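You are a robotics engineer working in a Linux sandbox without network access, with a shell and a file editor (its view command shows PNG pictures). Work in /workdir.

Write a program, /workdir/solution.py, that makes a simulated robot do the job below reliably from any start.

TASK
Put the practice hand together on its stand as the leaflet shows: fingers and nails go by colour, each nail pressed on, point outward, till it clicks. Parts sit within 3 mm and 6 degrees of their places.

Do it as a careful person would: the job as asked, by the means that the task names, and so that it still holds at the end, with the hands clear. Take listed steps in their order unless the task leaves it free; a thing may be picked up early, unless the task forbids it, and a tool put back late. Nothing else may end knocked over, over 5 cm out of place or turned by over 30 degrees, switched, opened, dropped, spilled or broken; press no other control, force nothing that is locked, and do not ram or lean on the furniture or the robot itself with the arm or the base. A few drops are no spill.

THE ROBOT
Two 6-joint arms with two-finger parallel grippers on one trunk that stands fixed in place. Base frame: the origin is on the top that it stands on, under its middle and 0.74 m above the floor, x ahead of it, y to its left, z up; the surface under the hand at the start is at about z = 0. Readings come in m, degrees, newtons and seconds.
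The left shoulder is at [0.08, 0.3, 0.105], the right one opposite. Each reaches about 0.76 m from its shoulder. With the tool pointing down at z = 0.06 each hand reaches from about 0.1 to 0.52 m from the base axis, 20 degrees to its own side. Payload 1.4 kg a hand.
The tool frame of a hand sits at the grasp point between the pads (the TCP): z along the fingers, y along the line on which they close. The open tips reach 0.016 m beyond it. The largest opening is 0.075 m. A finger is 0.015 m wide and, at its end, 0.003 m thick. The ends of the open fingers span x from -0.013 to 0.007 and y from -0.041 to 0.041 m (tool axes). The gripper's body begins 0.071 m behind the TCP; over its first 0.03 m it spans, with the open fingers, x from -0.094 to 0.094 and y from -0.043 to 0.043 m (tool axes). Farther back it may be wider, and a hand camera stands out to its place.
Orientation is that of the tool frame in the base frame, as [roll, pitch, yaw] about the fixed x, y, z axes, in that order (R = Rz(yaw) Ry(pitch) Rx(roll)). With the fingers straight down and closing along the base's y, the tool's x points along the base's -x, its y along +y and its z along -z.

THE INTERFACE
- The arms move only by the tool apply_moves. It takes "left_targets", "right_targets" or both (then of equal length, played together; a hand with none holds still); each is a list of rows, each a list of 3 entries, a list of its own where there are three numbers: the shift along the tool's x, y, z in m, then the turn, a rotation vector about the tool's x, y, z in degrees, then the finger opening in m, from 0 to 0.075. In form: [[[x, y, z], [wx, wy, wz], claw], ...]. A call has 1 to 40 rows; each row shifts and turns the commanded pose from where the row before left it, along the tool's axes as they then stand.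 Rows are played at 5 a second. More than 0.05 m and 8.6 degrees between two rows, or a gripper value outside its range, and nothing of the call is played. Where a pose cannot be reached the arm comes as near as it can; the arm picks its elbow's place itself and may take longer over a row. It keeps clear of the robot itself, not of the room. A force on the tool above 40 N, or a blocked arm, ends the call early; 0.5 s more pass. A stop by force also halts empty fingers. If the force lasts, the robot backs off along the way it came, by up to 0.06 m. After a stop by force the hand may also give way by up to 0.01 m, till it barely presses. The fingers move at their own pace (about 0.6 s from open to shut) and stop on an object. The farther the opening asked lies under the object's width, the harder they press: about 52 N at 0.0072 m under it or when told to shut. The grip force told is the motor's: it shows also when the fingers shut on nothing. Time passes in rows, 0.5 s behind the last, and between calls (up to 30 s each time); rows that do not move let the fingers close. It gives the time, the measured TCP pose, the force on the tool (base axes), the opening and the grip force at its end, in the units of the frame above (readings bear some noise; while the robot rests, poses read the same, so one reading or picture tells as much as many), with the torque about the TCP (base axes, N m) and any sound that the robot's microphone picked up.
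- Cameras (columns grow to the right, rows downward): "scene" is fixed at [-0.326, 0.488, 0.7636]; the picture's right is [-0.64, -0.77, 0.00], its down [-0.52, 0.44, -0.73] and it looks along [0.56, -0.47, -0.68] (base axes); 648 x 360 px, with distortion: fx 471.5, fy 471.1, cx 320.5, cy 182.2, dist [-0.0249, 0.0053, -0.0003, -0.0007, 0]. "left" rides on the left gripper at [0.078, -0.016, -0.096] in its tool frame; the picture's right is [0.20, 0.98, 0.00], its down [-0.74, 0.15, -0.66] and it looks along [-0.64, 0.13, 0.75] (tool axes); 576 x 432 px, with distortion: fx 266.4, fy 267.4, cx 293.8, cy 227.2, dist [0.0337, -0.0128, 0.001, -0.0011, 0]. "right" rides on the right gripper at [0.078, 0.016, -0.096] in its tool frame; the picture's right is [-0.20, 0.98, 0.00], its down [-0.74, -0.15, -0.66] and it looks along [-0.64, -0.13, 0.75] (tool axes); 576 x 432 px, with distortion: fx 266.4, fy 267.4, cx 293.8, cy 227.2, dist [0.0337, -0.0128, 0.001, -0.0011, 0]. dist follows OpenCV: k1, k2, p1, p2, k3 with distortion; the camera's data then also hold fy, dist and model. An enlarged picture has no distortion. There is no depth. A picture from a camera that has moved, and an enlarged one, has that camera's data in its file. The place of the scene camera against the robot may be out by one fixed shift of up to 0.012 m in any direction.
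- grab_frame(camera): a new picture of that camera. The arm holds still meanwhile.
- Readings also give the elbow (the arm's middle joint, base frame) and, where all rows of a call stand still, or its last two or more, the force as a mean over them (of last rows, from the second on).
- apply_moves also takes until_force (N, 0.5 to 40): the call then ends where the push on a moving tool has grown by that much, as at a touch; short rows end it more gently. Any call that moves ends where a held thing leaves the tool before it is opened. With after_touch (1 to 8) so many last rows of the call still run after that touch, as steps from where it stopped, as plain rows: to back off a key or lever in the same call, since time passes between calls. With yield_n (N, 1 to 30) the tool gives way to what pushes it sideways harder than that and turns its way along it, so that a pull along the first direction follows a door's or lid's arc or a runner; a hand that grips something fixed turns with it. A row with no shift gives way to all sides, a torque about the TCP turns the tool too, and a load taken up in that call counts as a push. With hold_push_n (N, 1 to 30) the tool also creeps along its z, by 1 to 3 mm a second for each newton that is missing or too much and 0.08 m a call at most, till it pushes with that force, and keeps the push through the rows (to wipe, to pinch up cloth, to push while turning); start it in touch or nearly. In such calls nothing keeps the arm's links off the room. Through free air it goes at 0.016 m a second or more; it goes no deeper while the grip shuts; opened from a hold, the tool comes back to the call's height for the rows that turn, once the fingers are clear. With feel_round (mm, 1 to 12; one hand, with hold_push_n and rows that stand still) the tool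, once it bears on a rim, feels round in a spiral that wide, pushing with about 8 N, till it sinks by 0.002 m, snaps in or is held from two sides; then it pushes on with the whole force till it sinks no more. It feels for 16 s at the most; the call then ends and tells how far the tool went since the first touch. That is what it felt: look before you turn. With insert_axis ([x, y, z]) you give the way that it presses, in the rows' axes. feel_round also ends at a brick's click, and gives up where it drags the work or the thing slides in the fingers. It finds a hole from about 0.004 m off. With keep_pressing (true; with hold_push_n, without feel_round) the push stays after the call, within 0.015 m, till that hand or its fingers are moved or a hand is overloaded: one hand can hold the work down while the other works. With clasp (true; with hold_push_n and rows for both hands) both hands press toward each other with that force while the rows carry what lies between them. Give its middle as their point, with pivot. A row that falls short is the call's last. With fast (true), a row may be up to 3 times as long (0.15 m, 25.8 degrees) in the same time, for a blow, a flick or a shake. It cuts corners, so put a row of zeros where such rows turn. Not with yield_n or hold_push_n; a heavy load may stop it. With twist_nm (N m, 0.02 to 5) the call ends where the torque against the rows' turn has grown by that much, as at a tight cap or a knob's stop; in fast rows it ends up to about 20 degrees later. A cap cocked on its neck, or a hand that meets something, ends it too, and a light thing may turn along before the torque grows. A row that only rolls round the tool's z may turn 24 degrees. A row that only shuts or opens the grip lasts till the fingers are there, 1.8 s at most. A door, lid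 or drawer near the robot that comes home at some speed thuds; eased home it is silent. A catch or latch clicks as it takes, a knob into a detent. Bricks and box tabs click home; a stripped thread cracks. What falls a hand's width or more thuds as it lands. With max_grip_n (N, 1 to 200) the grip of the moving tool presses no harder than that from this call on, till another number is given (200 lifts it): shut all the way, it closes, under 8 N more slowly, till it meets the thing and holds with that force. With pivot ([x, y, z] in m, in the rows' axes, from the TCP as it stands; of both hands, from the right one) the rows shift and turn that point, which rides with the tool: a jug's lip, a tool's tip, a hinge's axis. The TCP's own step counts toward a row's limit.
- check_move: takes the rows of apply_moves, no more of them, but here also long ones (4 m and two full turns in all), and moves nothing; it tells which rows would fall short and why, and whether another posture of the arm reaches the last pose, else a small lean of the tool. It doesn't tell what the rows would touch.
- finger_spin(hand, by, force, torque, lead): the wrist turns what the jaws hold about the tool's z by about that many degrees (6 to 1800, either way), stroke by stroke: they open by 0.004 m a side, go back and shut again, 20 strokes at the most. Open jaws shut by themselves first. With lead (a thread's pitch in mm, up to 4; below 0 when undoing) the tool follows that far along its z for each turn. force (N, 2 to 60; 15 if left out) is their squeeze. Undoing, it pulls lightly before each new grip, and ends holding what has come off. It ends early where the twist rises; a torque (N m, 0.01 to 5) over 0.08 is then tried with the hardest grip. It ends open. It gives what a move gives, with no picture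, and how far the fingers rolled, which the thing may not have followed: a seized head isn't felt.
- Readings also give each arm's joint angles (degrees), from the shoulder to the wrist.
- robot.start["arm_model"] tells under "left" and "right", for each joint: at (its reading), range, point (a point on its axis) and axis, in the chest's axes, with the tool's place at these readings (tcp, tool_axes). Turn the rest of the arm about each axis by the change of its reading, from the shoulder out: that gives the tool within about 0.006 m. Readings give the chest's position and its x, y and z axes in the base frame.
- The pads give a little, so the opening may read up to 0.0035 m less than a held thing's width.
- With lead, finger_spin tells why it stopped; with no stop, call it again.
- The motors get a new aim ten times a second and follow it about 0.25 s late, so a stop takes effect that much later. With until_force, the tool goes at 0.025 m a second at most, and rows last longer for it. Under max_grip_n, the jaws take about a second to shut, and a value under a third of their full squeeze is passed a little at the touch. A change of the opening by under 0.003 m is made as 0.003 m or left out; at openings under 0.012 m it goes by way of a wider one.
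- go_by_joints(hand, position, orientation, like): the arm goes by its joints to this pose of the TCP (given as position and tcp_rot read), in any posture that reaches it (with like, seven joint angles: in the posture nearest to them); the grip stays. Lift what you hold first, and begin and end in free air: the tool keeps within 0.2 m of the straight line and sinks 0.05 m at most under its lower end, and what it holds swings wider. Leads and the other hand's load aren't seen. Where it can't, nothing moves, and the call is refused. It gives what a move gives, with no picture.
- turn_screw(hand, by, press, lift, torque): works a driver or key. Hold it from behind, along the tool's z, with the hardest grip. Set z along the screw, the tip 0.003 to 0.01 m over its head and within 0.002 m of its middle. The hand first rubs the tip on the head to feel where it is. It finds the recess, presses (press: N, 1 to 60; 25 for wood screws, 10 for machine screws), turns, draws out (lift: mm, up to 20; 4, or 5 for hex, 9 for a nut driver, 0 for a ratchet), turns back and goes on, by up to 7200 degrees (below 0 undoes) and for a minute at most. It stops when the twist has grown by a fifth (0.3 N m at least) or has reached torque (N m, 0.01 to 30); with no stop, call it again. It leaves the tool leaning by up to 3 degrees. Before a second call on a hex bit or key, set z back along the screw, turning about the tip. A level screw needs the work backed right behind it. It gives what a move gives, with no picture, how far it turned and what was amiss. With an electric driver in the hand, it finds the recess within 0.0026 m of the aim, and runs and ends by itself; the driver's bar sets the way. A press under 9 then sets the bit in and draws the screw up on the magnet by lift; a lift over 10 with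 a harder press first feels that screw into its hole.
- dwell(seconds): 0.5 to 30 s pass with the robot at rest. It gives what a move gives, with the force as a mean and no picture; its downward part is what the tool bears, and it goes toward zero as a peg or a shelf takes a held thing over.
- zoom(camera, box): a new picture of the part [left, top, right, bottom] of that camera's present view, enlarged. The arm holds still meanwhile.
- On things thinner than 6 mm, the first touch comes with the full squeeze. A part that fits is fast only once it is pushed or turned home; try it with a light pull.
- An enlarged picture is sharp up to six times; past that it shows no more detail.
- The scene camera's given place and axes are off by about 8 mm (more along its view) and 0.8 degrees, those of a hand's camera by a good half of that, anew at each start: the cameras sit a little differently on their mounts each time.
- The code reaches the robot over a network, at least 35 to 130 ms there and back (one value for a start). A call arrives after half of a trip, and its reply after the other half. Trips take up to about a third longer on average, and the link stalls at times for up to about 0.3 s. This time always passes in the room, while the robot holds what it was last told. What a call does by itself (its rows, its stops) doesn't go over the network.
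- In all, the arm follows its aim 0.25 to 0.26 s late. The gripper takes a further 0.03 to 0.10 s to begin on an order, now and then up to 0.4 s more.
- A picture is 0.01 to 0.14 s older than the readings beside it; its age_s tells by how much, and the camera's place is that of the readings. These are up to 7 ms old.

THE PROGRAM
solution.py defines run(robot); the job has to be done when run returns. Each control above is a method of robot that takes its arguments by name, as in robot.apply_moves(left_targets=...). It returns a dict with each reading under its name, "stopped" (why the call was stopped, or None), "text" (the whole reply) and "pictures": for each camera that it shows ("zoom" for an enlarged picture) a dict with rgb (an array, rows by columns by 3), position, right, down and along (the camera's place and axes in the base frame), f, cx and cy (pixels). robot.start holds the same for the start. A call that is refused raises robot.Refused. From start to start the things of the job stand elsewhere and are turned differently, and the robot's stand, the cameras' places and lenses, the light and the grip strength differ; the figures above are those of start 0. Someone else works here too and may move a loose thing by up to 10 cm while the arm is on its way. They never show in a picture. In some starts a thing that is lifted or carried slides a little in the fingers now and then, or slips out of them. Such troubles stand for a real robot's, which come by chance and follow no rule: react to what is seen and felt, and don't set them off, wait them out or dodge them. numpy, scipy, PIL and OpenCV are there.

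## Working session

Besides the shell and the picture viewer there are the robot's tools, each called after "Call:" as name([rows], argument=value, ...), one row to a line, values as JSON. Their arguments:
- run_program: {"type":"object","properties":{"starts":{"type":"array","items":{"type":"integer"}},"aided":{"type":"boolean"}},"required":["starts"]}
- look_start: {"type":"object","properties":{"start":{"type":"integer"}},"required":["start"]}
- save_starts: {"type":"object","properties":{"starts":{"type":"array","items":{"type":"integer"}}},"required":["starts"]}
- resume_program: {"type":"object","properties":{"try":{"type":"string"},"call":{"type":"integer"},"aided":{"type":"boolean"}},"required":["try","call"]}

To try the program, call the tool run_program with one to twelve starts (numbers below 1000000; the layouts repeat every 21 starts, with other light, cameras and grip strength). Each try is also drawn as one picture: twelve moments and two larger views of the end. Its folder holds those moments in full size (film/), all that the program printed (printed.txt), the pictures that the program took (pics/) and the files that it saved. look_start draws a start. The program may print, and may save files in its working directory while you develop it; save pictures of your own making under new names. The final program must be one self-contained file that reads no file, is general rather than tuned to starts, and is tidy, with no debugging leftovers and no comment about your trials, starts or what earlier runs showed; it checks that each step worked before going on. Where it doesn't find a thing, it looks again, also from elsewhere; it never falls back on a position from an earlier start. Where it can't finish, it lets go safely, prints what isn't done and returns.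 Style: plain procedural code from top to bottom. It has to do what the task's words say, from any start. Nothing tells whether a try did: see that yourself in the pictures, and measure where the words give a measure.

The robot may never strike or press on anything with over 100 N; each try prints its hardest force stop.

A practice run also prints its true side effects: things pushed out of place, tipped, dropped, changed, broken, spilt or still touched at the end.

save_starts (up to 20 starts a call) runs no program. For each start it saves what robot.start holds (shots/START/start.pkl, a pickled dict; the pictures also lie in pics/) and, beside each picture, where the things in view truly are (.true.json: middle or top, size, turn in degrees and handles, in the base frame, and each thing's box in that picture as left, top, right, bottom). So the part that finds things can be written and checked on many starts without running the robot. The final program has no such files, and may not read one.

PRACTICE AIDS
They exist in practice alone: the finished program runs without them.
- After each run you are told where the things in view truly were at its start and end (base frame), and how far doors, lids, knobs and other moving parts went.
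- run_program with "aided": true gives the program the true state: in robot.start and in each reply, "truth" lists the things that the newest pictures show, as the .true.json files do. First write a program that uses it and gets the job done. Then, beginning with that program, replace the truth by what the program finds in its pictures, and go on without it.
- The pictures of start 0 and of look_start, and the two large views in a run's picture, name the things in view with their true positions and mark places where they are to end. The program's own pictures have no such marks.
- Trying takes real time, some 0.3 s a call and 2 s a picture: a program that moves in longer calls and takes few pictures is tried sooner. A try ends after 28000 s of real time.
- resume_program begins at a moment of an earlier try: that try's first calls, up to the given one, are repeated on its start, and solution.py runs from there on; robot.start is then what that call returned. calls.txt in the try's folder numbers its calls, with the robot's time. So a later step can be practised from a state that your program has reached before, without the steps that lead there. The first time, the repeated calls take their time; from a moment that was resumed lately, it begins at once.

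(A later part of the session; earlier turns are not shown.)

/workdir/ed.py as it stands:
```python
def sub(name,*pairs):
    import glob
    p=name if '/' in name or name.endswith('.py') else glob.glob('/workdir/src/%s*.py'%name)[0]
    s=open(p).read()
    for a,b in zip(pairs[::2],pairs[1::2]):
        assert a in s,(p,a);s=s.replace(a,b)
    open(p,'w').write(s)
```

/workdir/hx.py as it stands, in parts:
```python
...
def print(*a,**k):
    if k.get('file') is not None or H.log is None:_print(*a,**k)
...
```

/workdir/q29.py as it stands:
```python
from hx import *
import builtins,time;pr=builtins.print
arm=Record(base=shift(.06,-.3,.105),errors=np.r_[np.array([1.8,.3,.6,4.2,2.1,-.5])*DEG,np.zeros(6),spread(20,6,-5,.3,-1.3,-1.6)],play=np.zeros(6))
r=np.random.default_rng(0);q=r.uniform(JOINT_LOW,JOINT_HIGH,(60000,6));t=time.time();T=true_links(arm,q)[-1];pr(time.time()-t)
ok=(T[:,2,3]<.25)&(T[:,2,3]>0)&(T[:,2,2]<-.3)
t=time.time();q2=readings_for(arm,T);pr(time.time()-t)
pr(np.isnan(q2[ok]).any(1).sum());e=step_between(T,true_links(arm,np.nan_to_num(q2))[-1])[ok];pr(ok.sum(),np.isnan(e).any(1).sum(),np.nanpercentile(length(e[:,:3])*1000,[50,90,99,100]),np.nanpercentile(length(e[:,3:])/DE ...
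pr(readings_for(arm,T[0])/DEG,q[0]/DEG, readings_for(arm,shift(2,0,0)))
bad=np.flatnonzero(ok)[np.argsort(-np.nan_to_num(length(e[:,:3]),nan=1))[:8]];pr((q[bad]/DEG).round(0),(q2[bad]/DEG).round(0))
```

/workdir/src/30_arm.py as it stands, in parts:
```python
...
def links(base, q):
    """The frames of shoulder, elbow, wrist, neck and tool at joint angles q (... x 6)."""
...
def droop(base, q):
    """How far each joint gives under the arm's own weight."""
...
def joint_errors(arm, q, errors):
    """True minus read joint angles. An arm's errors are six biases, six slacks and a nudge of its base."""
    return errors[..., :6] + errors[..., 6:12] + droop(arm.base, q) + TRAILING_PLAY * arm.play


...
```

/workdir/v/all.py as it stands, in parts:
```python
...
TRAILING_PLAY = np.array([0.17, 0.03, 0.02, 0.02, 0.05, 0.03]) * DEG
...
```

```bash
cd /workdir && python3 - <<'EOF'
from ed import sub
sub('30','''def joint_errors(arm, q, errors):
    """True minus read joint angles. An arm's errors are six biases, six slacks and a nudge of its base."""
    return errors[..., :6] + errors[..., 6:12] + droop(arm.base, q) + TRAILING_PLAY * arm.play
''','''def joint_errors(arm, errors):
    """True minus read joint angles. An arm's errors are six biases, six slacks and a nudge of its base."""
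    return errors[..., :6] + errors[..., 6:12] + TRAILING_PLAY * arm.play
''','''    q = q + joint_errors(arm, q, errors)
    return links(''','''    q = q + joint_errors(arm, errors)
    q = q + droop(arm.base, q)
    return links(''','''    return q - joint_errors(arm, q, arm.errors)''','''    return q - droop(arm.base, q) - joint_errors(arm, arm.errors)''','range(7)','range(5)')
EOF
grep -n joint_errors src/*.py hx.py; python3 q29.py | head -4; cat q15.py; python3 q15.py 057 | cut -c1-220
```

```text
src/30_arm.py:83:def joint_errors(arm, errors):
src/30_arm.py:100:    q = q + joint_errors(arm, errors)
src/30_arm.py:115:    return q - droop(arm.base, q) - joint_errors(arm, arm.errors)
0.2620718479156494
0.5881867408752441
0
8141 0 [0.  0.  0.1 0.1] [0. 0. 0. 0.]
import sys,glob,re
import numpy as np
def vec(s):return np.array([float(x) for x in s.split()])
for d in sorted(glob.glob('runs/%s_start*'%sys.argv[1])):
    L=open(d+'/log.txt',errors='ignore').read().split('\n');cur=None;mode=None;out=[]
    for l in L:
        m=re.match(r'\[(\d+)\] +(.*)',l)
        if not m:continue
        t,s=int(m[1]),m[2]
        if s.startswith('before'):
            v=re.findall(r'\[([^\]]*)\]',s);cur='%d b(%.1f %.1f)'%(t,*vec(v[1])[:2]);mode='in';out.append(cur)
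        elif s.startswith('step') and out:
            v=re.findall(r'\[([^\]]*)\]',s);out[-1]+=' %s:%.0f/%s%s'%(s.split()[1],vec(v[1])[2]-.8,s.split()[-1],'*' if 'True' in s else '')
        elif s.startswith('press_home'):
            v=vec(re.findall(r'\[([^\]]*)\]',s)[0]);mode='ph';ph=[]
            if not out or len(out[-1])>150:out.append(str(t))
            out[-1]+=' | %s l%.0f t%.0f'%(s.split()[1][0],v[4],(v[5]+360)%360-180)
        elif s.startswith('force') and mode=='ph':
            v=vec(re.findall(r'\[([^\]]*)\]',s)[0]);last=(s.split()[1],v)
        elif s.startswith('STOPPED') and mode=='ph':out[-1]+=' STOP';mode=None
        elif s.startswith('review') and 'nail' in s and mode=='ph':
            v=re.findall(r'\[([^\]]*)\]',s);out[-1]+=' F%s (%.0f %.0f %.0f) -> z%.0f t%s'%(last[0],*last[1],vec(v[1])[2]-.8,s.split()[-1]);mode=None
    print(d[-4:]);print('\n'.join('  '+o[:210] for o in out[:9]))
1030
  566 b(-0.8 -1.0) 7:6/0 10:6/0 12.5:6/0 15:6/0 18:6/0 22:6/0
  600 b(0.5 -0.6) 7:6/0 10:5/1 12.5:4/1 15:4/1 18:1/1 | r l0 t-2 F20 (-0 -1 -6) -> z-1 t1
  949 b(-0.3 -0.0) 7:5/2 10:5/2 12.5:4/2 15:4/2 | r l4 t-2 F20 (-2 -2 -10) -> z-1 t1
  1113 b(0.0 0.8) 7:6/1 10:5/2 12.5:5/2 15:3/2 | r l8 t-2 F28 (-6 -4 -17) -> z-1 t0
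  1207 b(-0.1 0.5) 7:5/1 10:4/1 12.5:2/1 | l l-12 t2 F15 (-2 3 -6) -> z0 t0
  1378 b(-0.7 0.3)
  1395 b(0.3 1.7) 7:6/0 10:6/1 12.5:7/1 15:6/2 18:6/2 22:7/3
  1479 b(1.1 1.2) 7:7/0 10:6/0 12.5:7/1 15:6/1 18:6/1 22:6/1
  1517 b(-0.2 1.7) 7:6/0 10:6/0 12.5:6/1 15:6/1 18:6/1 22:6/2
1031
  877 b(-0.4 -0.5) 7:5/0 10:5/1 12.5:3/1 | r l0 t2 F20 (-3 -0 -7) -> z0 t1
  1012 b(1.3 -1.3) 7:6/2 10:6/1 12.5:9/1 15:8/1 18:6/1 22:8/1
  1054 b(-0.6 -0.7) 7:6/2 10:6/3 12.5:6/3 15:6/3 18:2/7 | l l8 t-2 F15 (-2 -0 -8) -> z0 t2
  1160 b(0.4 0.8) 7:5/3 10:5/3 12.5:5/3 15:3/3 | l l8 t-2 F24 (-3 0 -10) -> z-1 t1
  1471 b(2.1 -0.9) 7:7/0 10:4/1 12.5:3/1 | l l-8 t2 F15 (-2 3 -6) -> z0 t0
  1600 b(-1.2 1.4) 7:8/1 10:6/2 12.5:2/2 | l l20 t-2 F10 (-3 1 -4) -> z1 t3
1033
  924 b(0.2 -1.1) 7:6/2 10:7/2 12.5:6/2 15:6/3 18:1/17
  2211 b(0.3 -1.0) 7:5/3 10:5/3 12.5:4/3 15:1/3 | l l8 t-2 F20 (-2 -1 -5) -> z0 t0
  2315 b(-0.3 -0.9) 7:5/1 10:4/0 12.5:3/1 | l l8 t-2 F15 (-2 -0 -7) -> z0 t0
  2447 b(0.5 -0.1) 7:5/1 10:5/1 12.5:5/1 15:4/1 | l l-8 t2 STOP | l l12 t-2 F28 (-6 2 -12) -> z-1 t0
  3802 b(-0.3 -0.1) 7:5/1 10:5/1 12.5:5/1 15:4/1 18:4/2 22:4/2 | l l20 t-2 F24 (-7 2 -13) -> z-1 t0
1034
  645 b(-0.1 0.3) 7:5/3 10:4/3 12.5:3/3 15:3/3 | l l0 t2 F20 (-1 2 -5) -> z-1 t1
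  782 b(-0.6 1.2) 7:6/1 10:5/1 12.5:5/1 15:2/1 | l l0 t2 F20 (1 1 -5) -> z0 t1
  901 b(0.0 -0.2) 7:5/1 10:5/2 12.5:4/2 15:3/1 | l l0 t2 F20 (1 0 -5) -> z0 t0
  1051 b(0.6 0.1)
  1060 b(-0.7 -1.2) 7:5/1 10:4/1 12.5:3/1 | l l0 t2 F20 (1 -0 -5) -> z0 t0
  1173 b(0.3 1.4)
  1186 b(-0.5 -0.2) 7:5/2 10:4/2 12.5:3/3 | r l4 t2 F20 (-1 -1 -7) -> z0 t5
1035
  856 b(-1.0 -3.4)
  872 b(1.3 -0.6) 7:5/3 10:5/3 12.5:4/3 | r l0 t-2 F15 (-0 -2 -8) -> z0 t1
  990 b(-0.6 1.2)
  1053 b(-0.1 0.0) 7:5/3 10:5/3 12.5:6/4 15:4/4 18:0/4*
  1185 b(2.0 1.1) 7:6/2 10:6/2 12.5:6/2 15:6/2 18:6/1 22:6/1
  1230 b(0.3 -0.9) 7:5/2 10:5/2 12.5:4/2 | l l16 t-2 STOP | r l-24 t2 F20 (-5 -3 -11) -> z-1 t1
  2389 b(0.1 -0.7) 7:6/2 10:3/2 | l l20 t-2 F15 (-3 1 -6) -> z-1 t0
  2531 b(-0.4 2.8)
  2547 b(-0.2 1.4) 7:6/1 10:6/1 12.5:7/1 15:6/0 18:3/1 22:2/1 | l l24 t-2 F15 (-4 2 -7) -> z0 t1 | l l16 t-2 F35 (-5 3 -13) -> z-1 t0 | l l16 t-2 | r l-24 t2 F35 (-7 -2 -19) -> z-1 t0
1036
  898 b(-0.1 -0.7) 7:5/1 10:5/1 12.5:4/1 15:3/0 | r l0 t-2 F15 (-1 -3 -6) -> z1 t5
  985 b(-0.8 -1.8) 7:6/1 10:6/1 12.5:6/1 15:6/1 18:6/1 22:6/1
  1022 b(-1.6 -2.3)
  1032 b(1.1 -1.3) 7:6/1 10:6/1 12.5:6/1 15:6/1 18:6/1 22:6/1
  1067 b(-0.2 -1.8) 7:6/0 10:6/0 12.5:6/0 15:6/1 18:6/1 22:6/1
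  1134 b(-0.6 -1.4) 7:6/2 10:5/3 12.5:3/3 | r l4 t-2 F15 (-4 -4 -8) -> z0 t1
  1232 b(-0.6 -0.2) 7:5/1 10:5/1 12.5:5/1 15:3/0 | l l12 t-2 F20 (-3 -0 -9) -> z-1 t0
  1356 b(8.1 -0.3) 7:6/1 10:7/1 12.5:6/1 15:9/0 18:8/0 22:6/0
  1938 b(-0.1 -0.5) 7:5/1 10:4/1 | l l16 t-2 STOP | l l16 t-2 F15 (-3 1 -6) -> z-1 t0
1038
  629 b(0.3 -0.9) 7:6/2 10:5/3 12.5:5/4 15:3/4 | l l0 t-2 F20 (2 1 -6) -> z0 t1
  756 b(-1.1 -1.4) 7:6/2 10:6/2 12.5:6/2 15:6/2 18:6/2 22:6/3
  897 b(0.5 -0.1) 7:6/3 10:5/3 12.5:4/3 | l l8 t-2 F20 (1 -2 -6) -> z0 t0
  1005 b(-0.7 -0.3) 7:5/2 10:5/2 12.5:5/2 15:3/2 | l l0 t-2 F20 (1 -0 -6) -> z0 t1
  1150 b(-0.6 -1.7) 7:6/2 10:5/2 12.5:5/2 15:3/2 | l l0 t-2 F24 (0 -2 -7) -> z-1 t0
  1249 b(0.1 -1.1) 7:5/1 10:5/0 12.5:3/0 | l l0 t2 F20 (-2 2 -7) -> z-1 t0
1040
  618 b(-0.7 -0.6) 7:5/1 10:5/1 12.5:4/1 15:3/1 | l l0 t-2 F20 (-1 1 -6) -> z0 t0
  715 b(-0.2 -1.9) 7:6/3 10:6/3 12.5:6/3 15:6/3 18:6/4 22:1/8 | l l0 t2 F15 (-1 -2 -1) -> z1 t6
  821 b(0.0 0.8) 7:5/2 10:4/2 12.5:4/2 | l l0 t-2 F20 (1 -0 -4) -> z0 t1
  982 b(-1.0 -2.5)
  992 b(0.4 -1.4) 7:6/2 10:6/2 12.5:6/2 15:6/2 18:6/3 22:5/5
  1022 b(-1.0 -1.6) 7:6/1 10:6/1 12.5:6/1 15:6/2 18:5/4 22:0/6*
  1090 b(-0.6 1.2) 7:6/4 10:5/4 12.5:4/4 | l l0 t-2 F20 (-0 -1 -4) -> z0 t0
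1041
  806 b(0.5 0.4) 7:5/0 10:5/0 12.5:4/0 15:2/1 | l l0 t2 F15 (-0 1 -3) -> z0 t1
  938 b(0.2 0.2) 7:5/1 10:5/1 12.5:7/1 15:4/2 | r l0 t2 F28 (2 -3 -13) -> z-1 t0
  1044 b(0.5 -1.9) 7:7/3 10:7/3 12.5:7/3 15:7/2 18:6/2 22:2/3 | r l0 t2 F20 (1 -1 -5) -> z0 t0
  1162 b(-0.4 -1.6) 7:5/1 10:5/1 12.5:3/1 15:1/1*
  1227 b(0.2 -1.2) 7:6/1 10:6/1 12.5:6/1 15:5/2 18:2/2 | r l0 t2 F20 (0 -1 -4) -> z0 t0
1042
  678 b(0.6 -0.6) 7:5/2 10:5/2 12.5:5/2 15:4/2 18:2/2 | r l0 t2 F20 (-1 -1 -6) -> z-1 t1
  892 b(-0.9 -1.8) 7:6/1 10:6/1 12.5:6/1 15:6/1 18:6/1 22:6/2
  926 b(-0.6 -1.4) 7:6/1 10:6/1 12.5:6/1 15:6/2 18:6/2 22:6/2
  962 b(-0.7 -2.3) 7:6/1 10:6/1 12.5:6/1 15:6/1 18:6/2 22:6/2
  997 b(-0.4 -0.5) 7:5/1 10:5/1 12.5:5/1 15:5/2 18:1/2*
  1118 b(-0.1 -1.7) 7:6/1 10:6/1 12.5:6/1 15:6/1 18:6/0 22:6/1
  1201 b(-1.4 -1.0) 7:5/10 10:5/10 12.5:5/11 15:4/11 18:4/11 22:3/11 | r l4 t-2 F24 (0 1 -5) -> z-1 t1
  1304 b(0.8 -2.1) 7:6/1 10:6/1 12.5:6/1 15:6/1 18:6/0 22:6/0
  1342 b(1.4 -2.1) 7:6/1 10:6/0 12.5:6/0 15:6/0 18:6/0 22:6/1
1043
  850 b(0.3 0.7) 7:5/1 10:5/1 12.5:4/1 | r l4 t-2 F20 (-0 -1 -7) -> z0 t0
  961 b(0.5 -1.3) 7:6/1 10:6/1 12.5:6/1 15:5/3 18:3/3 | r l8 t-2 F20 (-4 -2 -8) -> z0 t1
  1305 b(-0.0 -1.1) 7:6/2 10:6/2 12.5:6/2 15:5/3 18:2/3 | l l12 t-2 F20 (-1 0 -6) -> z0 t2
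  1395 b(-0.2 -0.9) 7:6/1 10:4/1 12.5:4/1 15:3/1 | l l-12 t2 F20 (-4 3 -9) -> z-1 t1
  1490 b(-0.4 0.4) 7:5/1 10:4/1 12.5:4/1 15:0/1*
1049
  479 b(0.4 -2.4) 7:6/1 10:7/1 12.5:6/2 15:6/2 18:6/2 22:6/2
  560 b(0.3 -0.7) 7:5/3 10:5/4 12.5:5/4 15:4/4 18:2/4 | r l0 t-2 F20 (1 2 -5) -> z0 t0
  692 b(-0.2 -1.8) 7:6/2 10:6/3 12.5:5/5 15:5/9 18:1/9 | l l0 t2 F15 (-0 -0 -3) -> z0 t3
  876 b(0.0 -0.1) 7:5/1 10:5/1 12.5:5/1 15:3/1 | r l0 t-2 F20 (0 -1 -4) -> z0 t0
  975 b(0.3 0.5) 7:5/0 10:5/0 12.5:3/0 | l l0 t-2 F15 (1 -0 -4) -> z0 t2
  1071 b(0.1 0.1) 7:6/1 10:5/1 12.5:4/1 | l l0 t-2 F15 (0 -1 -5) -> z0 t0
```

```bash
cd /workdir && grep -n "def toff" -A8 hx.py; cat > q31.py <<'EOF'
import sys,glob,re
import numpy as np
np.set_printoptions(precision=1,suppress=True,linewidth=200)
def vec(s):return np.array([float(x) for x in s.split()])
R=[]
for d in sum([sorted(glob.glob('runs/%s_start*'%r)) for r in sys.argv[1:]],[]):
    try:L=open(d+'/log.txt',errors='ignore').read().split('\n')
    except Exception:continue
    g=None;n=0
    for l in L:
        m=re.match(r'\[(\d+)\] +(.*)',l)
        if not m:continue
        t,s=int(m[1]),m[2];v=re.findall(r'\[([^\]]*)\]',s)
        if s.startswith('deliver'):g=vec(v[0]);n=0
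        if s.startswith('before') and g is not None:
            e,tr=vec(v[0]),vec(v[1]);R.append(np.r_[int(d[-4:].lstrip('t')),t,n,g[3:],e[:3],tr[:2]-e[:2]]);n+=1
R=np.array(R);R=R[(np.abs(R[:,9:11])<4).all(1)]
print(len(R),'est',R[R[:,2]<2,6:8].mean(0),R[R[:,2]<2,6:8].std(0),'true-est',R[:,9:11].mean(0),R[:,9:11].std(0))
yaw=(R[:,5]+180)%360-180
for name,k in(('yaw+',yaw>0),('yaw-',yaw<0)):print(name,k.sum(),'est',R[k&(R[:,2]<2),6:8].mean(0),R[k,9:11].mean(0),R[k,9:11].std(0))
for r in R[np.argsort(R[:,10])][[*range(14),*range(-6,0)]]:print(r)
EOF
python3 q31.py 057
```

```text
94:def toff(b):
95-    if b.parent is None or tname(b) not in H.truth or tname(b.parent) not in H.truth:return ''
96-    o=H.truth[tname(b)];S=tpose(b.parent)@b.seat;P=tpose(b)
97-    return 'TRUE off %s tilt %d'%(mmdeg(step_between(np.eye(4),inverse(S)@P))[[0,1,2,5]],o['tilt'])
98-H.obs=[];_learn=learn;_note=note_joints
99-def learn(job,camera,body,seen,information):
100-    a=camera.hand
101-    if a is not None and camera.kind=='camera':H.obs.append(dict(side=a.side,q=a.q.copy(),play=a.play,ways=getattr(a,'ways',np.zeros(6)).copy(),name=body.name,kind=body.kind,seen=seen,info=information,held=body.hand is not None,n=H.n,t=H.t,load=a.load and a.load.name,
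102-        true=tpose(body) if body.kind!='jaws' and tname(body) in H.truth else None,nominal=camera.nominal,mount=camera.pose.copy(),aim=a.aim.copy()))
87 est [-0.  0.] [0.6 0.6] true-est [-0.1 -0.5] [0.8 1. ]
yaw+ 80 est [-0.  0.] [-0.1 -0.5] [0.8 1. ]
yaw- 7 est [ 0.1 -0.2] [-0.  -0.6] [0.6 1. ]
[1049.   479.     0.    89.3    4.6  171.7   -0.5    1.2    5.1    0.9   -3.6]
[1035.   856.     0.    89.3    0.2 -168.7   -1.2   -0.9    5.2    0.2   -2.5]
[1042.  1342.     1.   -89.9   -0.3  168.2    0.3    0.1    6.2    1.1   -2.2]
[1036.  1067.     3.    91.7   -0.7  152.9    0.2    0.3    5.4   -0.4   -2.1]
[1042.   962.     2.   -89.7   -0.6  170.5    0.9   -0.4    6.1   -1.6   -1.9]
[1042.  1304.     0.   -89.9   -0.3  168.2    0.3   -0.3    6.3    0.5   -1.8]
[1049.   692.     0.   -89.5   -1.5  170.6   -0.5    0.     6.3    0.3   -1.8]
[1040.   715.     0.   -91.    -1.   169.1    0.1   -0.2    5.5   -0.3   -1.7]
[1042.  1118.     0.   -90.8   -2.6  166.7   -0.3   -0.     6.     0.2   -1.7]
[1036.  1022.     1.    91.7   -0.7  152.9   -1.6   -0.6    4.7    0.    -1.7]
[1036.   985.     0.    91.7   -0.7  152.9   -0.7   -0.3    5.1   -0.1   -1.5]
[1042.   892.     0.   -89.7   -0.6  170.5   -0.2   -0.3    6.1   -0.7   -1.5]
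[1036.  1032.     2.    91.7   -0.7  152.9    1.3    0.2    5.8   -0.2   -1.5]
[1033.  2211.     0.   -90.3   -0.8  170.6   -0.1    0.5    5.7    0.4   -1.5]
[1030.  1677.     0.    89.4    1.9  144.    -0.1    0.2    5.5    0.     1. ]
[1031.  1160.     0.   -90.3   -0.3  160.9    0.4   -0.3    5.4    0.     1.1]
[1035.  2531.     0.    90.3    4.8  144.1    0.8    1.3    6.4   -1.2    1.5]
[1035.  2547.     1.    90.3    4.8  144.1   -0.6   -0.1    5.9    0.4    1.5]
[1030.  1517.     1.    89.    -5.8  143.1   -0.3   -0.1    6.8    0.1    1.8]
[1030.  1395.     1.    90.     2.1  142.8   -0.7   -0.9    6.     1.     2.6]
```

```bash
cd /workdir && ls -d runs/05[0-7]* | sed 's/_start.*//' | uniq -c; cat >> q31.py <<'EOF'
print()
tilt=(R[:,5]%360)-180
for sg in(1,-1):
  for lo in range(-45,30,9):
    k=(np.sign(R[:,3])==sg)&(tilt>=lo-4.5)&(tilt<lo+4.5)
    if k.sum():print(sg,lo,k.sum(),len(set(R[k,0])),R[k,9:11].mean(0),R[k,9:11].std(0))
EOF
python3 q31.py 057 | tail -14;  python3 q31.py 052 053 054 055 056 057 | tail -16; grep -n "def euler" -A3 hx.py
```

```text
      1 runs/050
      1 runs/051
     12 runs/052
      6 runs/053
      1 runs/054
      4 runs/055
      3 runs/056
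     12 runs/057
[1035.  2531.     0.    90.3    4.8  144.1    0.8    1.3    6.4   -1.2    1.5]
[1035.  2547.     1.    90.3    4.8  144.1   -0.6   -0.1    5.9    0.4    1.5]
[1030.  1517.     1.    89.    -5.8  143.1   -0.3   -0.1    6.8    0.1    1.8]
[1030.  1395.     1.    90.     2.1  142.8   -0.7   -0.9    6.     1.     2.6]

1 -36 12 5 [-0.3  0.7] [0.9 1. ]
1 -27 5 2 [-0.2 -1.3] [0.1 0.8]
1 -18 3 3 [ 0.5 -0.5] [0.3 0.2]
1 -9 3 2 [-0.1 -1.1] [1.  1.9]
1 0 18 9 [-0.  -0.4] [1.  0.7]
1 9 3 1 [ 0.4 -1.2] [0.5 1. ]
-1 -18 5 4 [0.5 0.2] [0.9 0.5]
-1 -9 35 12 [-0.1 -0.9] [0.7 0.6]
-1 0 3 2 [-0.7 -0.9] [0.7 0.4]
[1031.  1160.     0.   -90.3   -0.3  160.9    0.4   -0.3    5.4    0.     1.1]
[1035.  2531.     0.    90.3    4.8  144.1    0.8    1.3    6.4   -1.2    1.5]
[1035.  2547.     1.    90.3    4.8  144.1   -0.6   -0.1    5.9    0.4    1.5]
[1030.  1517.     1.    89.    -5.8  143.1   -0.3   -0.1    6.8    0.1    1.8]
[1030.  1395.     1.    90.     2.1  142.8   -0.7   -0.9    6.     1.     2.6]

1 -36 21 11 [-0.3  0.3] [0.9 1. ]
1 -27 10 5 [-0.6 -1.7] [0.6 1.3]
1 -18 4 4 [ 0.7 -0.3] [0.5 0.3]
1 -9 9 4 [-0.1 -0.6] [0.8 1.3]
1 0 32 17 [-0.1 -0.3] [0.9 0.7]
1 9 6 4 [-0.2 -0.7] [0.8 0.9]
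-1 -27 1 1 [0.9 0.7] [0. 0.]
-1 -18 8 7 [0.5 0.3] [0.8 0.5]
-1 -9 73 22 [ 0.1 -0.7] [0.8 0.7]
-1 0 3 2 [-0.7 -0.9] [0.7 0.4]
93:def euler(P):return np.r_[P[:3,3]/MM,Rotation.from_matrix(P[:3,:3]).as_euler('ZXY',degrees=True)]
94-def toff(b):
95-    if b.parent is None or tname(b) not in H.truth or tname(b.parent) not in H.truth:return ''
96-    o=H.truth[tname(b)];S=tpose(b.parent)@b.seat;P=tpose(b)
```

```bash
cd /workdir && for r in 033 037 040 041 042 049 052 053 055 056 057; do echo -n "$r in-jaw clicks tilt/yaw: "; cat runs/${r}_start*/log.txt 2>/dev/null | grep -a "pressed.* True" | sed -E 's/.*TRUE off \[ *([-0-9.]+) +([-0-9.]+) +([-0-9.]+) +([-0-9.]+) *\] tilt ([0-9]+).*/\5\/\4/' | tr '\n' ' ' | cut -c1-700; echo; done; echo; cat runs/057_start*/log.txt runs/052_start*/log.txt | grep -a "review.*nail" | sed -E 's/.*TRUE off \[ *([-0-9.]+) +([-0-9.]+) +([-0-9.]+) +([-0-9.]+) *\] tilt ([0-9]+).*/\3 \5\/\4/' | awk '$1<1.7{printf "%s ",$2}'; grep -n "TAB_\|NAIL_\|SLOT" src/20_shapes.py | head -20; grep -n "def press_on" -A26 src_042/85_handling.py
```

```text
033 in-jaw clicks tilt/yaw: 1/1. 4/-2. 5/1. 

037 in-jaw clicks tilt/yaw: 
040 in-jaw clicks tilt/yaw: 
041 in-jaw clicks tilt/yaw: 0/0. 1/-1. 3/-1. 4/-1. 0/1. 1/-2. 

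042 in-jaw clicks tilt/yaw: 
049 in-jaw clicks tilt/yaw: 2/-0. 0/-1. 1/1. 2/1. 1/1. 1/1. 0/0. 3/-0. 2/1. 1/-0. 0/-1. 3/-1. 1/-1. 1/0. 0/1. 4/-2. 2/-0. 1/-0. 1/2. 1/1. 2/-0. 2/0. 0/2. 1/1. 1/0. 1/1. 3/-1. 2/1. 2/1. 

052 in-jaw clicks tilt/yaw: 1/-1. 1/-1. 2/-1. 1/-1. 3/-1. 2/-0. 3/-0. 2/0. 1/1. 1/1. 1/-0. 1/-0. 1/-0. 1/-0. 1/0. 1/0. 3/1. 1/-1. 2/-0. 1/-0. 1/1. 0/1. 1/-0. 0/0. 0/-1. 2/-0. 2/0. 3/1. 3/1. 3/0. 0/-1. 3/0. 1/-0. 2/-1. 1/-0. 0/-1. 4/-2. 2/-1. 1/0. 1/3. 

053 in-jaw clicks tilt/yaw: 
055 in-jaw clicks tilt/yaw: 
056 in-jaw clicks tilt/yaw: 
057 in-jaw clicks tilt/yaw: 1/-0. 4/0. 6/-1. 1/0. 2/0. 1/1. 


1/0. 42/-9.5 0/53. 1/0. 0/-0. 0/1. 24/-87.6 24/-60.1 24/-38.4 24/67.9 24/38.4 1/0. 0/-66. 2/-0. 1/1. 42/158.4 0/163. 0/-2. 24/-86.6 24/-65. 0/-1. 0/2. 24/104.2 0/1. 12/4. 5/5. 24/-78.7 24/18.7 0/1. 1/-0. 24/-159.7 1/0. 24/53.2 0/0. 0/1. 24/15.8 5/0. 1/2. 24/-137.4 24/38.4 3/-0. 24/32.5 1/-0. 24/-23.6 0/-1. 24/99.3 1/1. 0/4. 0/3. 0/3. 0/3. 0/2. 1/3. 0/2. 0/2. 0/2. 0/1. 0/0. 0/0. 1/0. 0/-1. 1/0. 0/-1. 1/-1. 0/-1. 0/-2. 0/-2. 0/-2. 0/-3. 0/-2. 0/-2. 0/-2. 0/-2. 0/-2. 0/-2. 0/-2. 0/-3. 0/-3. 0/-3. 0/-4. 0/-4. 0/-4. 0/-4. 0/-4. 0/-3. 0/-4. 0/-3. 0/-4. 0/-5. 0/-5. 0/-5. 0/-5. 0/-5. 0/-5. 0/-5. 0/-6. 0/-6. 0/-6. 0/-5. 0/-5. 0/-6. 0/-6. 0/-6. 0/-6. 0/-6. 0/-6. 0/-6. 0/-6. 1/-6. 0/-7. 0/-6. 0/-6. 0/-6. 0/-6. 0/-6. 0/-6. 0/-6. 0/-6. 0/-7. 0/-6. 24/170.3 1/-1. 0/1. 24/1. 24/134.5 24/-15.8 24/10.8 0/-0. 1/-0. 24/-20.7 0/-1. 24/-85.6 1/0. 24/-9.9 0/1. 0/0. 24/132.6 0/2. 1/-1. 24/31.5 5/0. 0/-0. 1/0. 24/38.4 0/0. 24/112.1 0/1. 0/-58. 0/-2. 1/-1. 42/-29.6 24/22.7 24/-82.7 1/0. 0/-1. 1/1. 0/0. 24/19.7 1/-1. 2/0. 1/1. 1/1. 0/-0. 24/-98.4 3/0. 24/-106.2 0/3. 2/0. 0/0. 1/-1. 2/-0. 24/31.5 1/-1. 170/10.8 0/-1. 0/-10. 24/46.3 24/-100.3 24/36.4 24/-156.8 24/-51.2 24/-26.6 24/-19.7 24/-19.7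 24/-141.3 0/0. 4/1. 0/1. 24/-34.5 24/-146.2 1/-0. 24/63. 1/0. 24/-121.8 24/81.7 1/-0. 0/-126. 1/1. 0/-1. 24/24.6 1/0. 24/-100.3 24/3. 24/-36.4 24/-118.9 0/1. 24/67.9 24/3. 1/2. 24/89.5 24/48.3 0/-0. 24/28.6 1/1. 1/1. 24/3. 24/171.3 24/-65. 24/-76.8 24/-19.7 2/-2. 24/0. 2/1. 24/-19.7 0/0. 24/145.2 1/0. 1/-0. 24/-31.5 24/-54.2 1/-0. 24/71.9 24/82.7 24/-11.8 24/-12.8 1/0. 0/1. 0/3. 27:SLOT_PLACES = {"red": 46.0, "yellow": 66.1, "green": 75.3, "blue": 68.25, "purple": 52.0}
30:NAIL_TOP = 6.3
31:TAB_MIDDLE = -3.5
32:TAB_DEPTH = 5.8
33:TAB_WIDTH = 3
85:    places = [(x, TAB_MIDDLE, 0) for x in range(-88, 89, 44)]
136:    slot = SLOT_PLACES[colour]
173:    tab = box((-TAB_WIDTH / 2, TAB_WIDTH / 2), (TAB_MIDDLE - 4.2, TAB_MIDDLE + 4.2), (-TAB_DEPTH, 2))
189:    return shift(0, (SLOT_PLACES[colour] - TAB_MIDDLE) * MM, BED_TOP * MM)
217:def press_on(job, arm, seat):
218-    """Press the held nail's tab into its finger's slot, trying a little to each side if it stands on the rim."""
219-    body = arm.load
220-    for across, along in ((0, 0), (0, 0), (0.7, 0), (-0.7, 0), (0, 0.8), (0, -0.8)):
221-        key = aim_at_seat(job, arm, shift(across * MM, along * MM) @ seat)
222-        sink(job, arm, offset_of(body)[Z] - TAB_DEPTH * MM + MM)
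223-        say('before', mmdeg(offset_of(body)), toff(body))
224-        if length(offset_of(body)[:2]) > 1.3 * MM + np.hypot(across, along) * MM and not body.clicked:
225-            continue
226-        press(job, arm, key, (3, 6, 10, 14, 18, 22))
227-        say('pressed', across, along, body.clicked, mmdeg(offset_of(body)), toff(body))
228-        if not body.clicked and in_seat(body) and offset_of(body)[Z] < 4.3 * MM:
229-            press(job, arm, key, (10, 20, 26, 30, 34))
230-            say('harder', body.clicked, mmdeg(offset_of(body)), toff(body))
231-        if body.clicked or in_seat(body) and offset_of(body)[Z] < 4.3 * MM:
232-            let_go(job, arm)
233-            return
234-        loosen(job, body.parent, spread(0.2, 0.2, 0.1, 0.3, 0.3, 0.5))
235-    raise Setback(f"the {body.name} did not go in")
236-
237-
238-def press_home(job, body):
239-    """Push a nail that stands in its slot down until it clicks, with a corner of the shut jaws right over its tab."""
240-    arm, grasp = best_hold(job, body)
241-    if abs(grasp[Z, X]) < 0.1:
242-        grasp = grasp @ spin(Y, 7 * DEG)
243-    ends = carry(grasp, jaw_points(0.0))
```

```bash
cd /workdir && grep -n "def press_on" -A24 src_052/85_handling.py; for r in 041 049 052; do echo -n "$r harder: "; cat runs/${r}_start*/log.txt 2>/dev/null | grep -a "harder" | sed -E 's/.*harder (T|F).*TRUE off \[ *([-0-9.]+) +([-0-9.]+) +([-0-9.]+) +([-0-9.]+) *\] tilt ([0-9]+).*/\1\6\/\5/' | tr '\n' ' ' | cut -c1-700; echo; done; for d in runs/049_start* runs/052_start*; do grep -a -B3 "STOPPED" $d/log.txt | grep -a -A1 "force [0-9]" | grep -a -B1 STOPPED | cut -c1-140 | sed "s/^/${d: -4} /"; done
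```

```text
238:def press_on(job, arm, seat):
239-    """Press the held nail's tab into its finger's slot, trying a little to each side if it stands on the rim."""
240-    body = arm.load
241-    for retry, (across, along) in enumerate(((0, 0), (0, 0), (0.7, 0), (-0.7, 0), (0, 0.8), (0, -0.8))):
242-        key = aim_at_seat(job, arm, shift(across * MM, along * MM) @ seat, retry)
243-        sink(job, arm, offset_of(body)[Z] - TAB_DEPTH * MM + MM)
244-        say('before', mmdeg(offset_of(body)), toff(body))
245-        if length(offset_of(body)[:2]) > 1.3 * MM + np.hypot(across, along) * MM and not body.clicked:
246-            continue
247-        press(job, arm, key, (3, 6, 10, 14, 18, 22))
248-        say('pressed', across, along, body.clicked, mmdeg(offset_of(body)), toff(body))
249-        if not body.clicked and in_seat(body) and offset_of(body)[Z] < 4.3 * MM:
250-            press(job, arm, key, (10, 20, 26, 30, 34))
251-            say('harder', body.clicked, mmdeg(offset_of(body)), toff(body))
252-        if body.clicked or in_seat(body) and offset_of(body)[Z] < 4.3 * MM:
253-            let_go(job, arm)
254-            return
255-        loosen(job, body.parent, spread(0.2, 0.2, 0.1, 0.3, 0.3, 0.5))
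256-    raise Setback(f"the {body.name} did not go in")
257-
258-
259-def press_home(job, body):
260-    """Push a nail that stands in its slot down until it clicks, with the shut jaws right over its tab.
261-
262-    Their end keeps the nail level where it lies flat along the nail's back; else a corner has to do.
041 harder: 
049 harder: T2/0. F12/0. T0/-2. F4/1. T2/-1. T0/-1. T1/-0. T3/0. T5/-0. F4/1. F3/-1. T2/-0. 

052 harder: T2/0. T2/-1. F1/-0. F117/-93.5 T2/2. F2/-1. F1/0. F1/1. T3/-1. F3/1. F1/-1. F2/-1. F6/2. F15/-0. F1/-2. F2/1. F1/1. 
```

```bash
cd /workdir && cat > q32.py <<'EOF'
import sys,glob,re
import numpy as np
def vec(s):return np.array([float(x) for x in s.split()])
out=[]
for d in sorted(glob.glob('runs/%s_start*'%sys.argv[1])):
    for l in open(d+'/log.txt',errors='ignore').read().split('\n'):
        m=re.match(r'\[(\d+)\] +(.*)',l)
        if not m:continue
        t,s=int(m[1]),m[2];v=re.findall(r'\[([^\]]*)\]',s)
        if s.startswith('before'):z0=vec(v[0])[2];out.append([d[-4:]+' %4d (%4.1f %4.1f) z0 %.1f/%.0f'%(t,*vec(v[1])[:2],z0,vec(v[1])[2]-.8),vec(v[1])[2]-.8,0])
        elif s.startswith('step'):
            out[-1][0]+=' %4.1f/%.0f'%(z0-vec(v[0])[2],vec(v[1])[2]-.8);out[-1][2]+=1
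            if out[-1][2]==1:out[-1][1]=vec(v[1])[2]-.8
for o in sorted(out,key=lambda o:(round(o[1]),o[2])):
    if o[2]:print(o[0])
EOF
python3 q32.py 057
```

```text
1036 1938 (-0.1 -0.5) z0 5.8/6  1.3/5  3.1/4
1030 1207 (-0.1  0.5) z0 5.1/5 -0.5/5  1.0/4  3.5/2
1031  877 (-0.4 -0.5) z0 6.5/6  1.3/5  1.6/5  2.8/3
1033 2315 (-0.3 -0.9) z0 5.6/6  1.2/5  2.1/4  3.0/3
1034 1060 (-0.7 -1.2) z0 5.7/6  1.3/5  2.1/4  3.2/3
1034 1186 (-0.5 -0.2) z0 6.3/7  1.3/5  2.1/4  2.8/3
1035  872 ( 1.3 -0.6) z0 5.7/7  1.9/5  1.8/5  2.8/4
1035 1230 ( 0.3 -0.9) z0 5.8/6  0.9/5  1.5/5  2.9/4
1038 1249 ( 0.1 -1.1) z0 5.6/6  1.0/5  1.2/5  2.8/3
1040  821 ( 0.0  0.8) z0 5.2/7  0.7/5  2.2/4  2.7/4
1042 1376 ( 0.2 -0.3) z0 5.8/6  0.4/5  2.5/3  3.1/3
1043  850 ( 0.3  0.7) z0 6.1/6  1.0/5  1.1/5  2.5/4
1049  975 ( 0.3  0.5) z0 6.3/6  1.1/5  1.4/5  3.0/3
1030  949 (-0.3 -0.0) z0 6.0/7  1.0/5  1.6/5  2.1/4  3.0/4
1030 1722 (-0.2  0.3) z0 5.7/5 -0.2/5  1.4/4  0.8/4  5.0/1
1031 1160 ( 0.4  0.8) z0 5.4/6  0.0/5 -0.3/5  1.4/5  2.6/3
1033 2211 ( 0.3 -1.0) z0 5.7/6  0.4/5  0.7/5  1.5/4  3.8/1
1033 2447 ( 0.5 -0.1) z0 5.4/6  1.3/5  0.1/5  1.6/5  2.6/4
1034  645 (-0.1  0.3) z0 5.3/5  0.6/5  1.1/4  2.1/3  2.7/3
1034  901 ( 0.0 -0.2) z0 5.8/6  0.6/5  1.7/5  2.1/4  3.7/3
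1036  898 (-0.1 -0.7) z0 5.6/6  0.4/5  0.9/5  1.4/4  3.3/3
1036 1232 (-0.6 -0.2) z0 5.7/7  0.9/5  0.9/5  1.5/5  2.7/3
1038 1005 (-0.7 -0.3) z0 5.1/6  0.9/5  1.3/5  1.9/5  3.6/3
1040  618 (-0.7 -0.6) z0 6.0/6  0.6/5  1.7/5  1.9/4  2.9/3
1041  806 ( 0.5  0.4) z0 5.6/6  0.5/5  0.8/5  2.3/4  4.5/2
1041  938 ( 0.2  0.2) z0 5.7/7  1.3/5  1.7/5 -1.8/7  3.1/4
1041 1162 (-0.4 -1.6) z0 5.0/6  0.3/5  0.7/5  2.4/3  4.7/1
1043 1490 (-0.4  0.4) z0 6.3/6  1.1/5  2.1/4  1.1/4  4.2/0
1049  876 ( 0.0 -0.1) z0 6.6/6  1.0/5  1.4/5  1.6/5  2.7/3
1035 1053 (-0.1  0.0) z0 5.5/6  0.2/5  0.8/5 -1.0/6  1.2/4  5.3/0
1042  678 ( 0.6 -0.6) z0 6.5/6  0.7/5  1.1/5  1.3/5  2.2/4  3.7/2
1042  997 (-0.4 -0.5) z0 6.0/6  0.3/5  0.7/5  1.1/5  1.2/5  4.8/1
1049  560 ( 0.3 -0.7) z0 5.6/6  0.2/5  0.6/5  0.7/5  1.0/4  3.3/2
1033 3802 (-0.3 -0.1) z0 5.0/6  1.3/5  1.2/5  1.4/5  1.4/4  1.8/4  2.1/4
1042 1201 (-1.4 -1.0) z0 5.4/6  0.4/5  0.7/5  0.8/5  1.9/4  1.8/4  3.2/3
1035 2389 ( 0.1 -0.7) z0 5.3/5 -1.3/6  3.1/3
1036 1134 (-0.6 -1.4) z0 6.1/6  0.8/6  1.8/5  3.9/3
1038  897 ( 0.5 -0.1) z0 5.2/6  0.5/6  1.8/5  2.5/4
1040 1090 (-0.6  1.2) z0 4.9/6  0.9/6  1.6/5  2.8/4
1049 1071 ( 0.1  0.1) z0 6.1/6  0.3/6  1.2/5  2.9/4
1030 1113 ( 0.0  0.8) z0 6.1/7  0.6/6  1.2/5  1.1/5  3.1/3
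1034  782 (-0.6  1.2) z0 6.0/6 -0.3/6  0.3/5  0.6/5  3.7/2
1038  629 ( 0.3 -0.9) z0 5.8/6 -0.2/6  1.0/5  1.1/5  3.1/3
1038 1150 (-0.6 -1.7) z0 5.8/7  0.9/6  1.7/5  2.0/5  3.7/3
1043 1395 (-0.2 -0.9) z0 5.0/5 -0.2/6  1.2/4  0.9/4  2.8/3
1030  600 ( 0.5 -0.6) z0 6.1/6  0.2/6  1.2/5  2.2/4  2.4/4  4.5/1
1031 1054 (-0.6 -0.7) z0 5.7/6 -0.2/6  0.2/6  0.4/6  0.6/6  4.2/2
1033  924 ( 0.2 -1.1) z0 5.2/6  0.1/6 -2.6/7 -0.2/6 -0.4/6  4.2/1
1041 1227 ( 0.2 -1.2) z0 5.6/6  0.0/6 -0.1/6  0.2/6  1.5/5  4.3/2
1042 1499 ( 0.7 -1.3) z0 5.6/6  0.0/6 -0.1/6  0.1/6 -0.3/6  2.8/2
1043  961 ( 0.5 -1.3) z0 6.7/6  0.3/6  0.9/6  0.5/6  2.0/5  3.4/3
1043 1305 (-0.0 -1.1) z0 5.9/6 -1.2/6  0.0/6  0.7/6  1.7/5  4.1/2
1049  692 (-0.2 -1.8) z0 6.3/6  0.2/6  0.2/6  0.6/5  1.0/5  4.8/1
1030  566 (-0.8 -1.0) z0 6.1/6 -0.3/6 -0.1/6 -0.1/6  0.1/6 -0.2/6  0.2/6
1030 1395 ( 0.3  1.7) z0 6.0/6  0.5/6  0.1/6 -0.4/7  0.6/6  0.7/6 -1.0/7
1030 1517 (-0.2  1.7) z0 6.8/6 -0.3/6 -0.2/6 -0.7/6 -0.5/6 -0.1/6 -1.6/6
1030 1603 (-0.6  1.2) z0 6.4/6 -0.2/6 -0.1/6  0.1/6 -0.2/5  0.4/6 -1.2/6
1030 1677 (-0.1  1.2) z0 5.5/6 -0.2/6  0.0/6 -0.1/6  0.1/6 -0.6/6 -0.6/6
1031 1012 ( 1.3 -1.3) z0 5.3/6 -0.8/6 -1.0/6 -3.3/9 -1.8/8 -0.4/6 -2.2/8
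1035 1185 ( 2.0  1.1) z0 5.8/6 -0.5/6 -0.4/6  0.0/6 -0.2/6  0.1/6  0.4/6
1035 2547 (-0.2  1.4) z0 5.9/6 -1.5/6 -0.6/6 -4.6/7 -1.0/6  0.8/3  3.9/2
1036  985 (-0.8 -1.8) z0 5.1/6 -0.5/6 -0.1/6  0.5/6  0.7/6  1.1/6  1.3/6
1036 1032 ( 1.1 -1.3) z0 5.8/7 -0.1/6  0.5/6  0.6/6  0.9/6  0.8/6  1.2/6
1036 1067 (-0.2 -1.8) z0 5.4/7  0.9/6  1.0/6  1.1/6  1.1/6  1.3/6  1.5/6
1036 1356 ( 8.1 -0.3) z0 5.0/7  0.2/6  0.4/7  0.9/6 -1.8/9  0.2/8  2.0/6
1038  756 (-1.1 -1.4) z0 5.8/6 -0.5/6 -0.5/6 -0.1/6  0.0/6  0.1/6  0.4/6
1040  715 (-0.2 -1.9) z0 5.5/6 -0.5/6 -0.2/6 -0.1/6 -0.2/6  0.1/6  4.8/1
1040  992 ( 0.4 -1.4) z0 6.4/6 -0.3/6 -0.3/6 -0.1/6  0.1/6  0.2/6  0.4/5
1040 1022 (-1.0 -1.6) z0 6.2/6 -0.3/6 -0.3/6 -0.2/6 -0.1/6  0.2/5  5.2/0
1042  892 (-0.9 -1.8) z0 6.1/6 -0.4/6 -0.5/6 -0.5/6 -0.6/6 -0.2/6 -0.1/6
1042  926 (-0.6 -1.4) z0 6.4/6 -0.4/6 -0.6/6 -0.5/6 -0.3/6 -0.3/6 -0.1/6
1042  962 (-0.7 -2.3) z0 6.1/6 -0.5/6 -0.2/6 -0.3/6 -0.3/6 -0.2/6  0.0/6
1042 1118 (-0.1 -1.7) z0 6.0/6 -0.5/6 -0.1/6 -0.2/6 -0.2/6 -0.1/6  0.3/6
1042 1304 ( 0.8 -2.1) z0 6.3/6 -0.1/6  0.0/6 -0.3/6 -0.1/6 -0.3/6 -0.2/6
1042 1342 ( 1.4 -2.1) z0 6.2/6 -0.1/6 -0.1/6 -0.2/6  0.0/6 -0.2/6  0.2/6
1042 1458 (-0.9 -2.1) z0 5.8/6 -0.4/6 -0.3/6 -0.2/6 -0.2/6  0.0/6  0.1/6
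1049  479 ( 0.4 -2.4) z0 5.1/7  1.5/6 -1.1/7  1.8/6  1.8/6  1.7/6  1.9/6
1031 1471 ( 2.1 -0.9) z0 5.2/6 -1.6/7  1.8/4  3.2/3
1030 1479 ( 1.1  1.2) z0 6.5/6 -1.5/7  0.1/6 -0.4/7  0.2/6  0.2/6  0.3/6
1041 1044 ( 0.5 -1.9) z0 5.5/7 -0.4/7  0.0/7  0.0/7  0.2/7  0.1/6  5.0/2
1031 1600 (-1.2  1.4) z0 5.3/6 -2.6/8  0.0/6  3.9/2
```

```bash
cd /workdir && cat pre.sh; ./pre.sh 057 1035 2540 2800 190 "fit" | head -70
```

```text
#!/bin/bash
# pre.sh run start from to [width]
grep -av "guessed\|renewed\|glimpse\|survey\| force \|stops so\|CHECK\|peek${6:+\|$6}" runs/$1_start$2/log.txt | awk -F'[][]' -v a=$3 -v b=$4 '$2>=a && $2<=b' | sed 's/seated False clicked False//; s/advance \([a-z ]*\) \[.*\] *T/adv T/; s/  */ /g; s/\[ /[/g; s/ \]/]/g; s/\(\.[0-9][0-9]\)[0-9]*/\1/g; s/\(fit [0-9]*\) [a-z]* \([a-z ]* m[^ ]* n[^ ]* s[^ ]*\).*/\1 \2/; s/; the commanded.*//; s/STOPPED stopped in//' | cut -c1-${5:-120} | uniq
[2547] before [-0.6 -0.1 5.9 -0.9 0.4 0.1] TRUE off [-0.2 1.4 6.8 2.] tilt 1
[2551] step 7 False [-0.4 -0.6 7.4 -1.1 0.4 0.1] TRUE off [0.3 1.4 6.8 1.] tilt 1
[2555] step 10 False [-0.6 -0.5 6.5 -1.1 0.4 0.2] TRUE off [0.3 1.4 6.8 1.] tilt 1
[2559] step 12.5 False [0.4 0.2 10.5 -0.8 0.1 0.3] TRUE off [-0.5 0.9 7.9 1.] tilt 1
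[2564] step 15 False [-0.5 -1.3 6.9 -0.6 -0.1 0.4] TRUE off [0. 0.9 6.8 -0.] tilt 0
[2569] step 18 False [-0.8 -1.1 5.1 -0.6 -0.5 0.5] TRUE off [-0.3 -0.5 3.9 -0.] tilt 1
[2574] step 22 False [-2. -1.7 2. -0.3 -0.8 0.6] TRUE off [-0.3 -0.5 2.8 -0.] tilt 1
[2574] pressed 0 0 False [-2. -1.7 2. -0.3 -0.8 0.6] TRUE off [-0.3 -0.5 2.8 -0.] tilt 1
[2577] review purple nail [-1.6 -1.5 2.6 -0.3 -2.4 0.7] TRUE off [-0.3 -0.5 2.8 -0.] tilt 2
[2577] advance purple nail [-0.3 -0.3 1.8 0. -1.7 0.5] seated True clicked False T [566. -5. 24.] yaw -32 tilt 2
[2577] press_home left [-4.9 -4.2 21.1 -89.3 24. 178.4]
[2607] TEXT heard: snap
[2611] review purple nail [0.2 0.3 -0.1 0.4 -3.2 1.3] TRUE off [0.1 0.1 0.8 1.] tilt 1
[2611] advance purple nail [0.3 0.2 -0. 0.5 -2.3 1.2] seated True clicked True T [567. -6. 22.] yaw -32 tilt 1
[2611] DONE purple nail TRUE off [0.1 0.1 0.8 1.] tilt 1
[2627] advance palm [0.2 1.2 0.2 0.1 -0.1 1.3] seated True clicked False T [499. -104. 23.] yaw 2 tilt 0
[2627] DONE palm TRUE off [-1.1 0. 0. 1.] tilt 0
[2627] advance red finger [0.5 0.2 0.1 0.5 0.3 -1.4] seated True clicked False T [438. -85. 20.] yaw 62 tilt 0
[2627] DONE red finger TRUE off [0.4 0.8 -0.5 -2.2] tilt 0
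[2627] advance yellow finger [0.4 -0.7 0.2 0. 0.1 -2.3] seated True clicked False T [460. -13. 20.] yaw 21 tilt 0
[2643] shut 16.29 T [461. -13. 20.] yaw 21 tilt 2
[2650] review yellow finger [0.8 -1.6 2.4 -1.5 -1.1 0.1] TRUE off [0.2 0.9 -0.5 0.8] tilt 0
[2650] advance yellow finger [0.6 -0.5 -0. -0.2 -0.1 0.3] seated True clicked False T [459. -13. 20.] yaw 24 tilt 0
[2650] DONE yellow finger TRUE off [0.2 0.9 -0.5 0.8] tilt 0
[2655] examine green finger False 0.63 lead 0.05 [239.3 -168.6 -1.3 106.9 0.7 0.7] T [200. -181. 8.] yaw 107 tilt 0
[2655] slot True 0.93 8 8
[2661] examine green finger False 0.34 lead 0.09 [238.4 -167.9 14.5 105.2 2.7 -178.8] T [200. -181. 8.] yaw 107 tilt 0
[2661] slot True 0.86 11 15
[2668] examine green finger True 0.39 lead 0.17 [240. -168.7 15.6 110.7 6. 178.2] T [200. -181. 8.] yaw 107 tilt 0
[2668] slot True 1.08 13 16
[2668] adv T [200. -181. 8.] yaw 107 tilt 0
[2668] pick right [-0.6 43.3 -2. 90. 3.6 -0.] cost 0.8
[2679] shut 16.1 T [200. -181. 8.] yaw 107 tilt 1
[2681] deliver [-0.3 43.3 -3.2 89.4 1.3 0.7] seat inf rest 33.0 [275. 45. 0. 144.]
[2699] examine green finger True 0.44 lead 0.07 [277.2 49.9 6.6 63. 1.9 92.6] T [244. 74. 8.] yaw 62 tilt 0
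[2699] slot True 0.69 8 8
[2699] adv T [244. 74. 8.] yaw 62 tilt 0
[2699] pick left [-10.9 44.8 7.5 90. 87.2 -9.] cost 0.5
[2711] SETBACK the green finger is not where it was
[2715] examine green finger False 0.53 lead 0.20 [279.8 57.1 13.9 61.2 2.8 -178.7] T [244. 74. 8.] yaw 62 tilt 0
[2715] slot True 0.81 6 8
[2720] examine green finger True 0.40 lead 0.17 [280.2 56.9 13.7 61.9 -0.1 -179.5] T [244. 74. 8.] yaw 62 tilt 0
[2720] slot True 0.97 11 15
[2720] adv T [244. 74. 8.] yaw 62 tilt 0
[2720] pick right [-0.1 44.8 -2.9 90. 0.3 -9.] cost 0.5
[2741] shut 15.9 T [244. 73. 8.] yaw 62 tilt 0
[2743] deliver [-0.7 44.7 -3.9 90.2 2.7 -7.1] seat inf rest 32.6 [313. 51. 0. 144.]
[2756] review green finger [-171.6 112.9 5.2 -79. 131.5 21.5] TRUE off [-170.1 113.5 -12.5 62.5] tilt 0
[2756] adv T [279. 72. 8.] yaw 68 tilt 0
[2756] pick right [-5.4 44.8 -1.5 90. 29.9 -9.] cost 0.5
[2760] SETBACK the green finger is not where it was
[2764] examine green finger True 0.47 lead 0.19 [315.2 58.5 14.8 65.8 1.5 -176.3] T [279. 72. 8.] yaw 68 tilt 0
[2764] slot True 0.87 6 8
[2764] adv T [279. 72. 8.] yaw 68 tilt 0
[2764] pick right [0.8 44. -2.9 -90. 4.2 -9.] cost 0.5
[2781] shut 15.6 T [279. 72. 9.] yaw 68 tilt 0
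[2782] deliver [0.8 44.7 -5.4 -90.1 1.5 -12.7] seat inf rest 31.4 [303. 49. 0. -138.]
[2800] review green finger [-185.9 108.3 9.5 -58.6 -128.1 -13.] TRUE off [-194. 112.7 -12.5 -48.5] tilt 0
[2800] adv T [319. 83. 8.] yaw -43 tilt 0
[2800] pick left [7. 44. -0.4 -90. 39.5 -9.] cost 0.5
```

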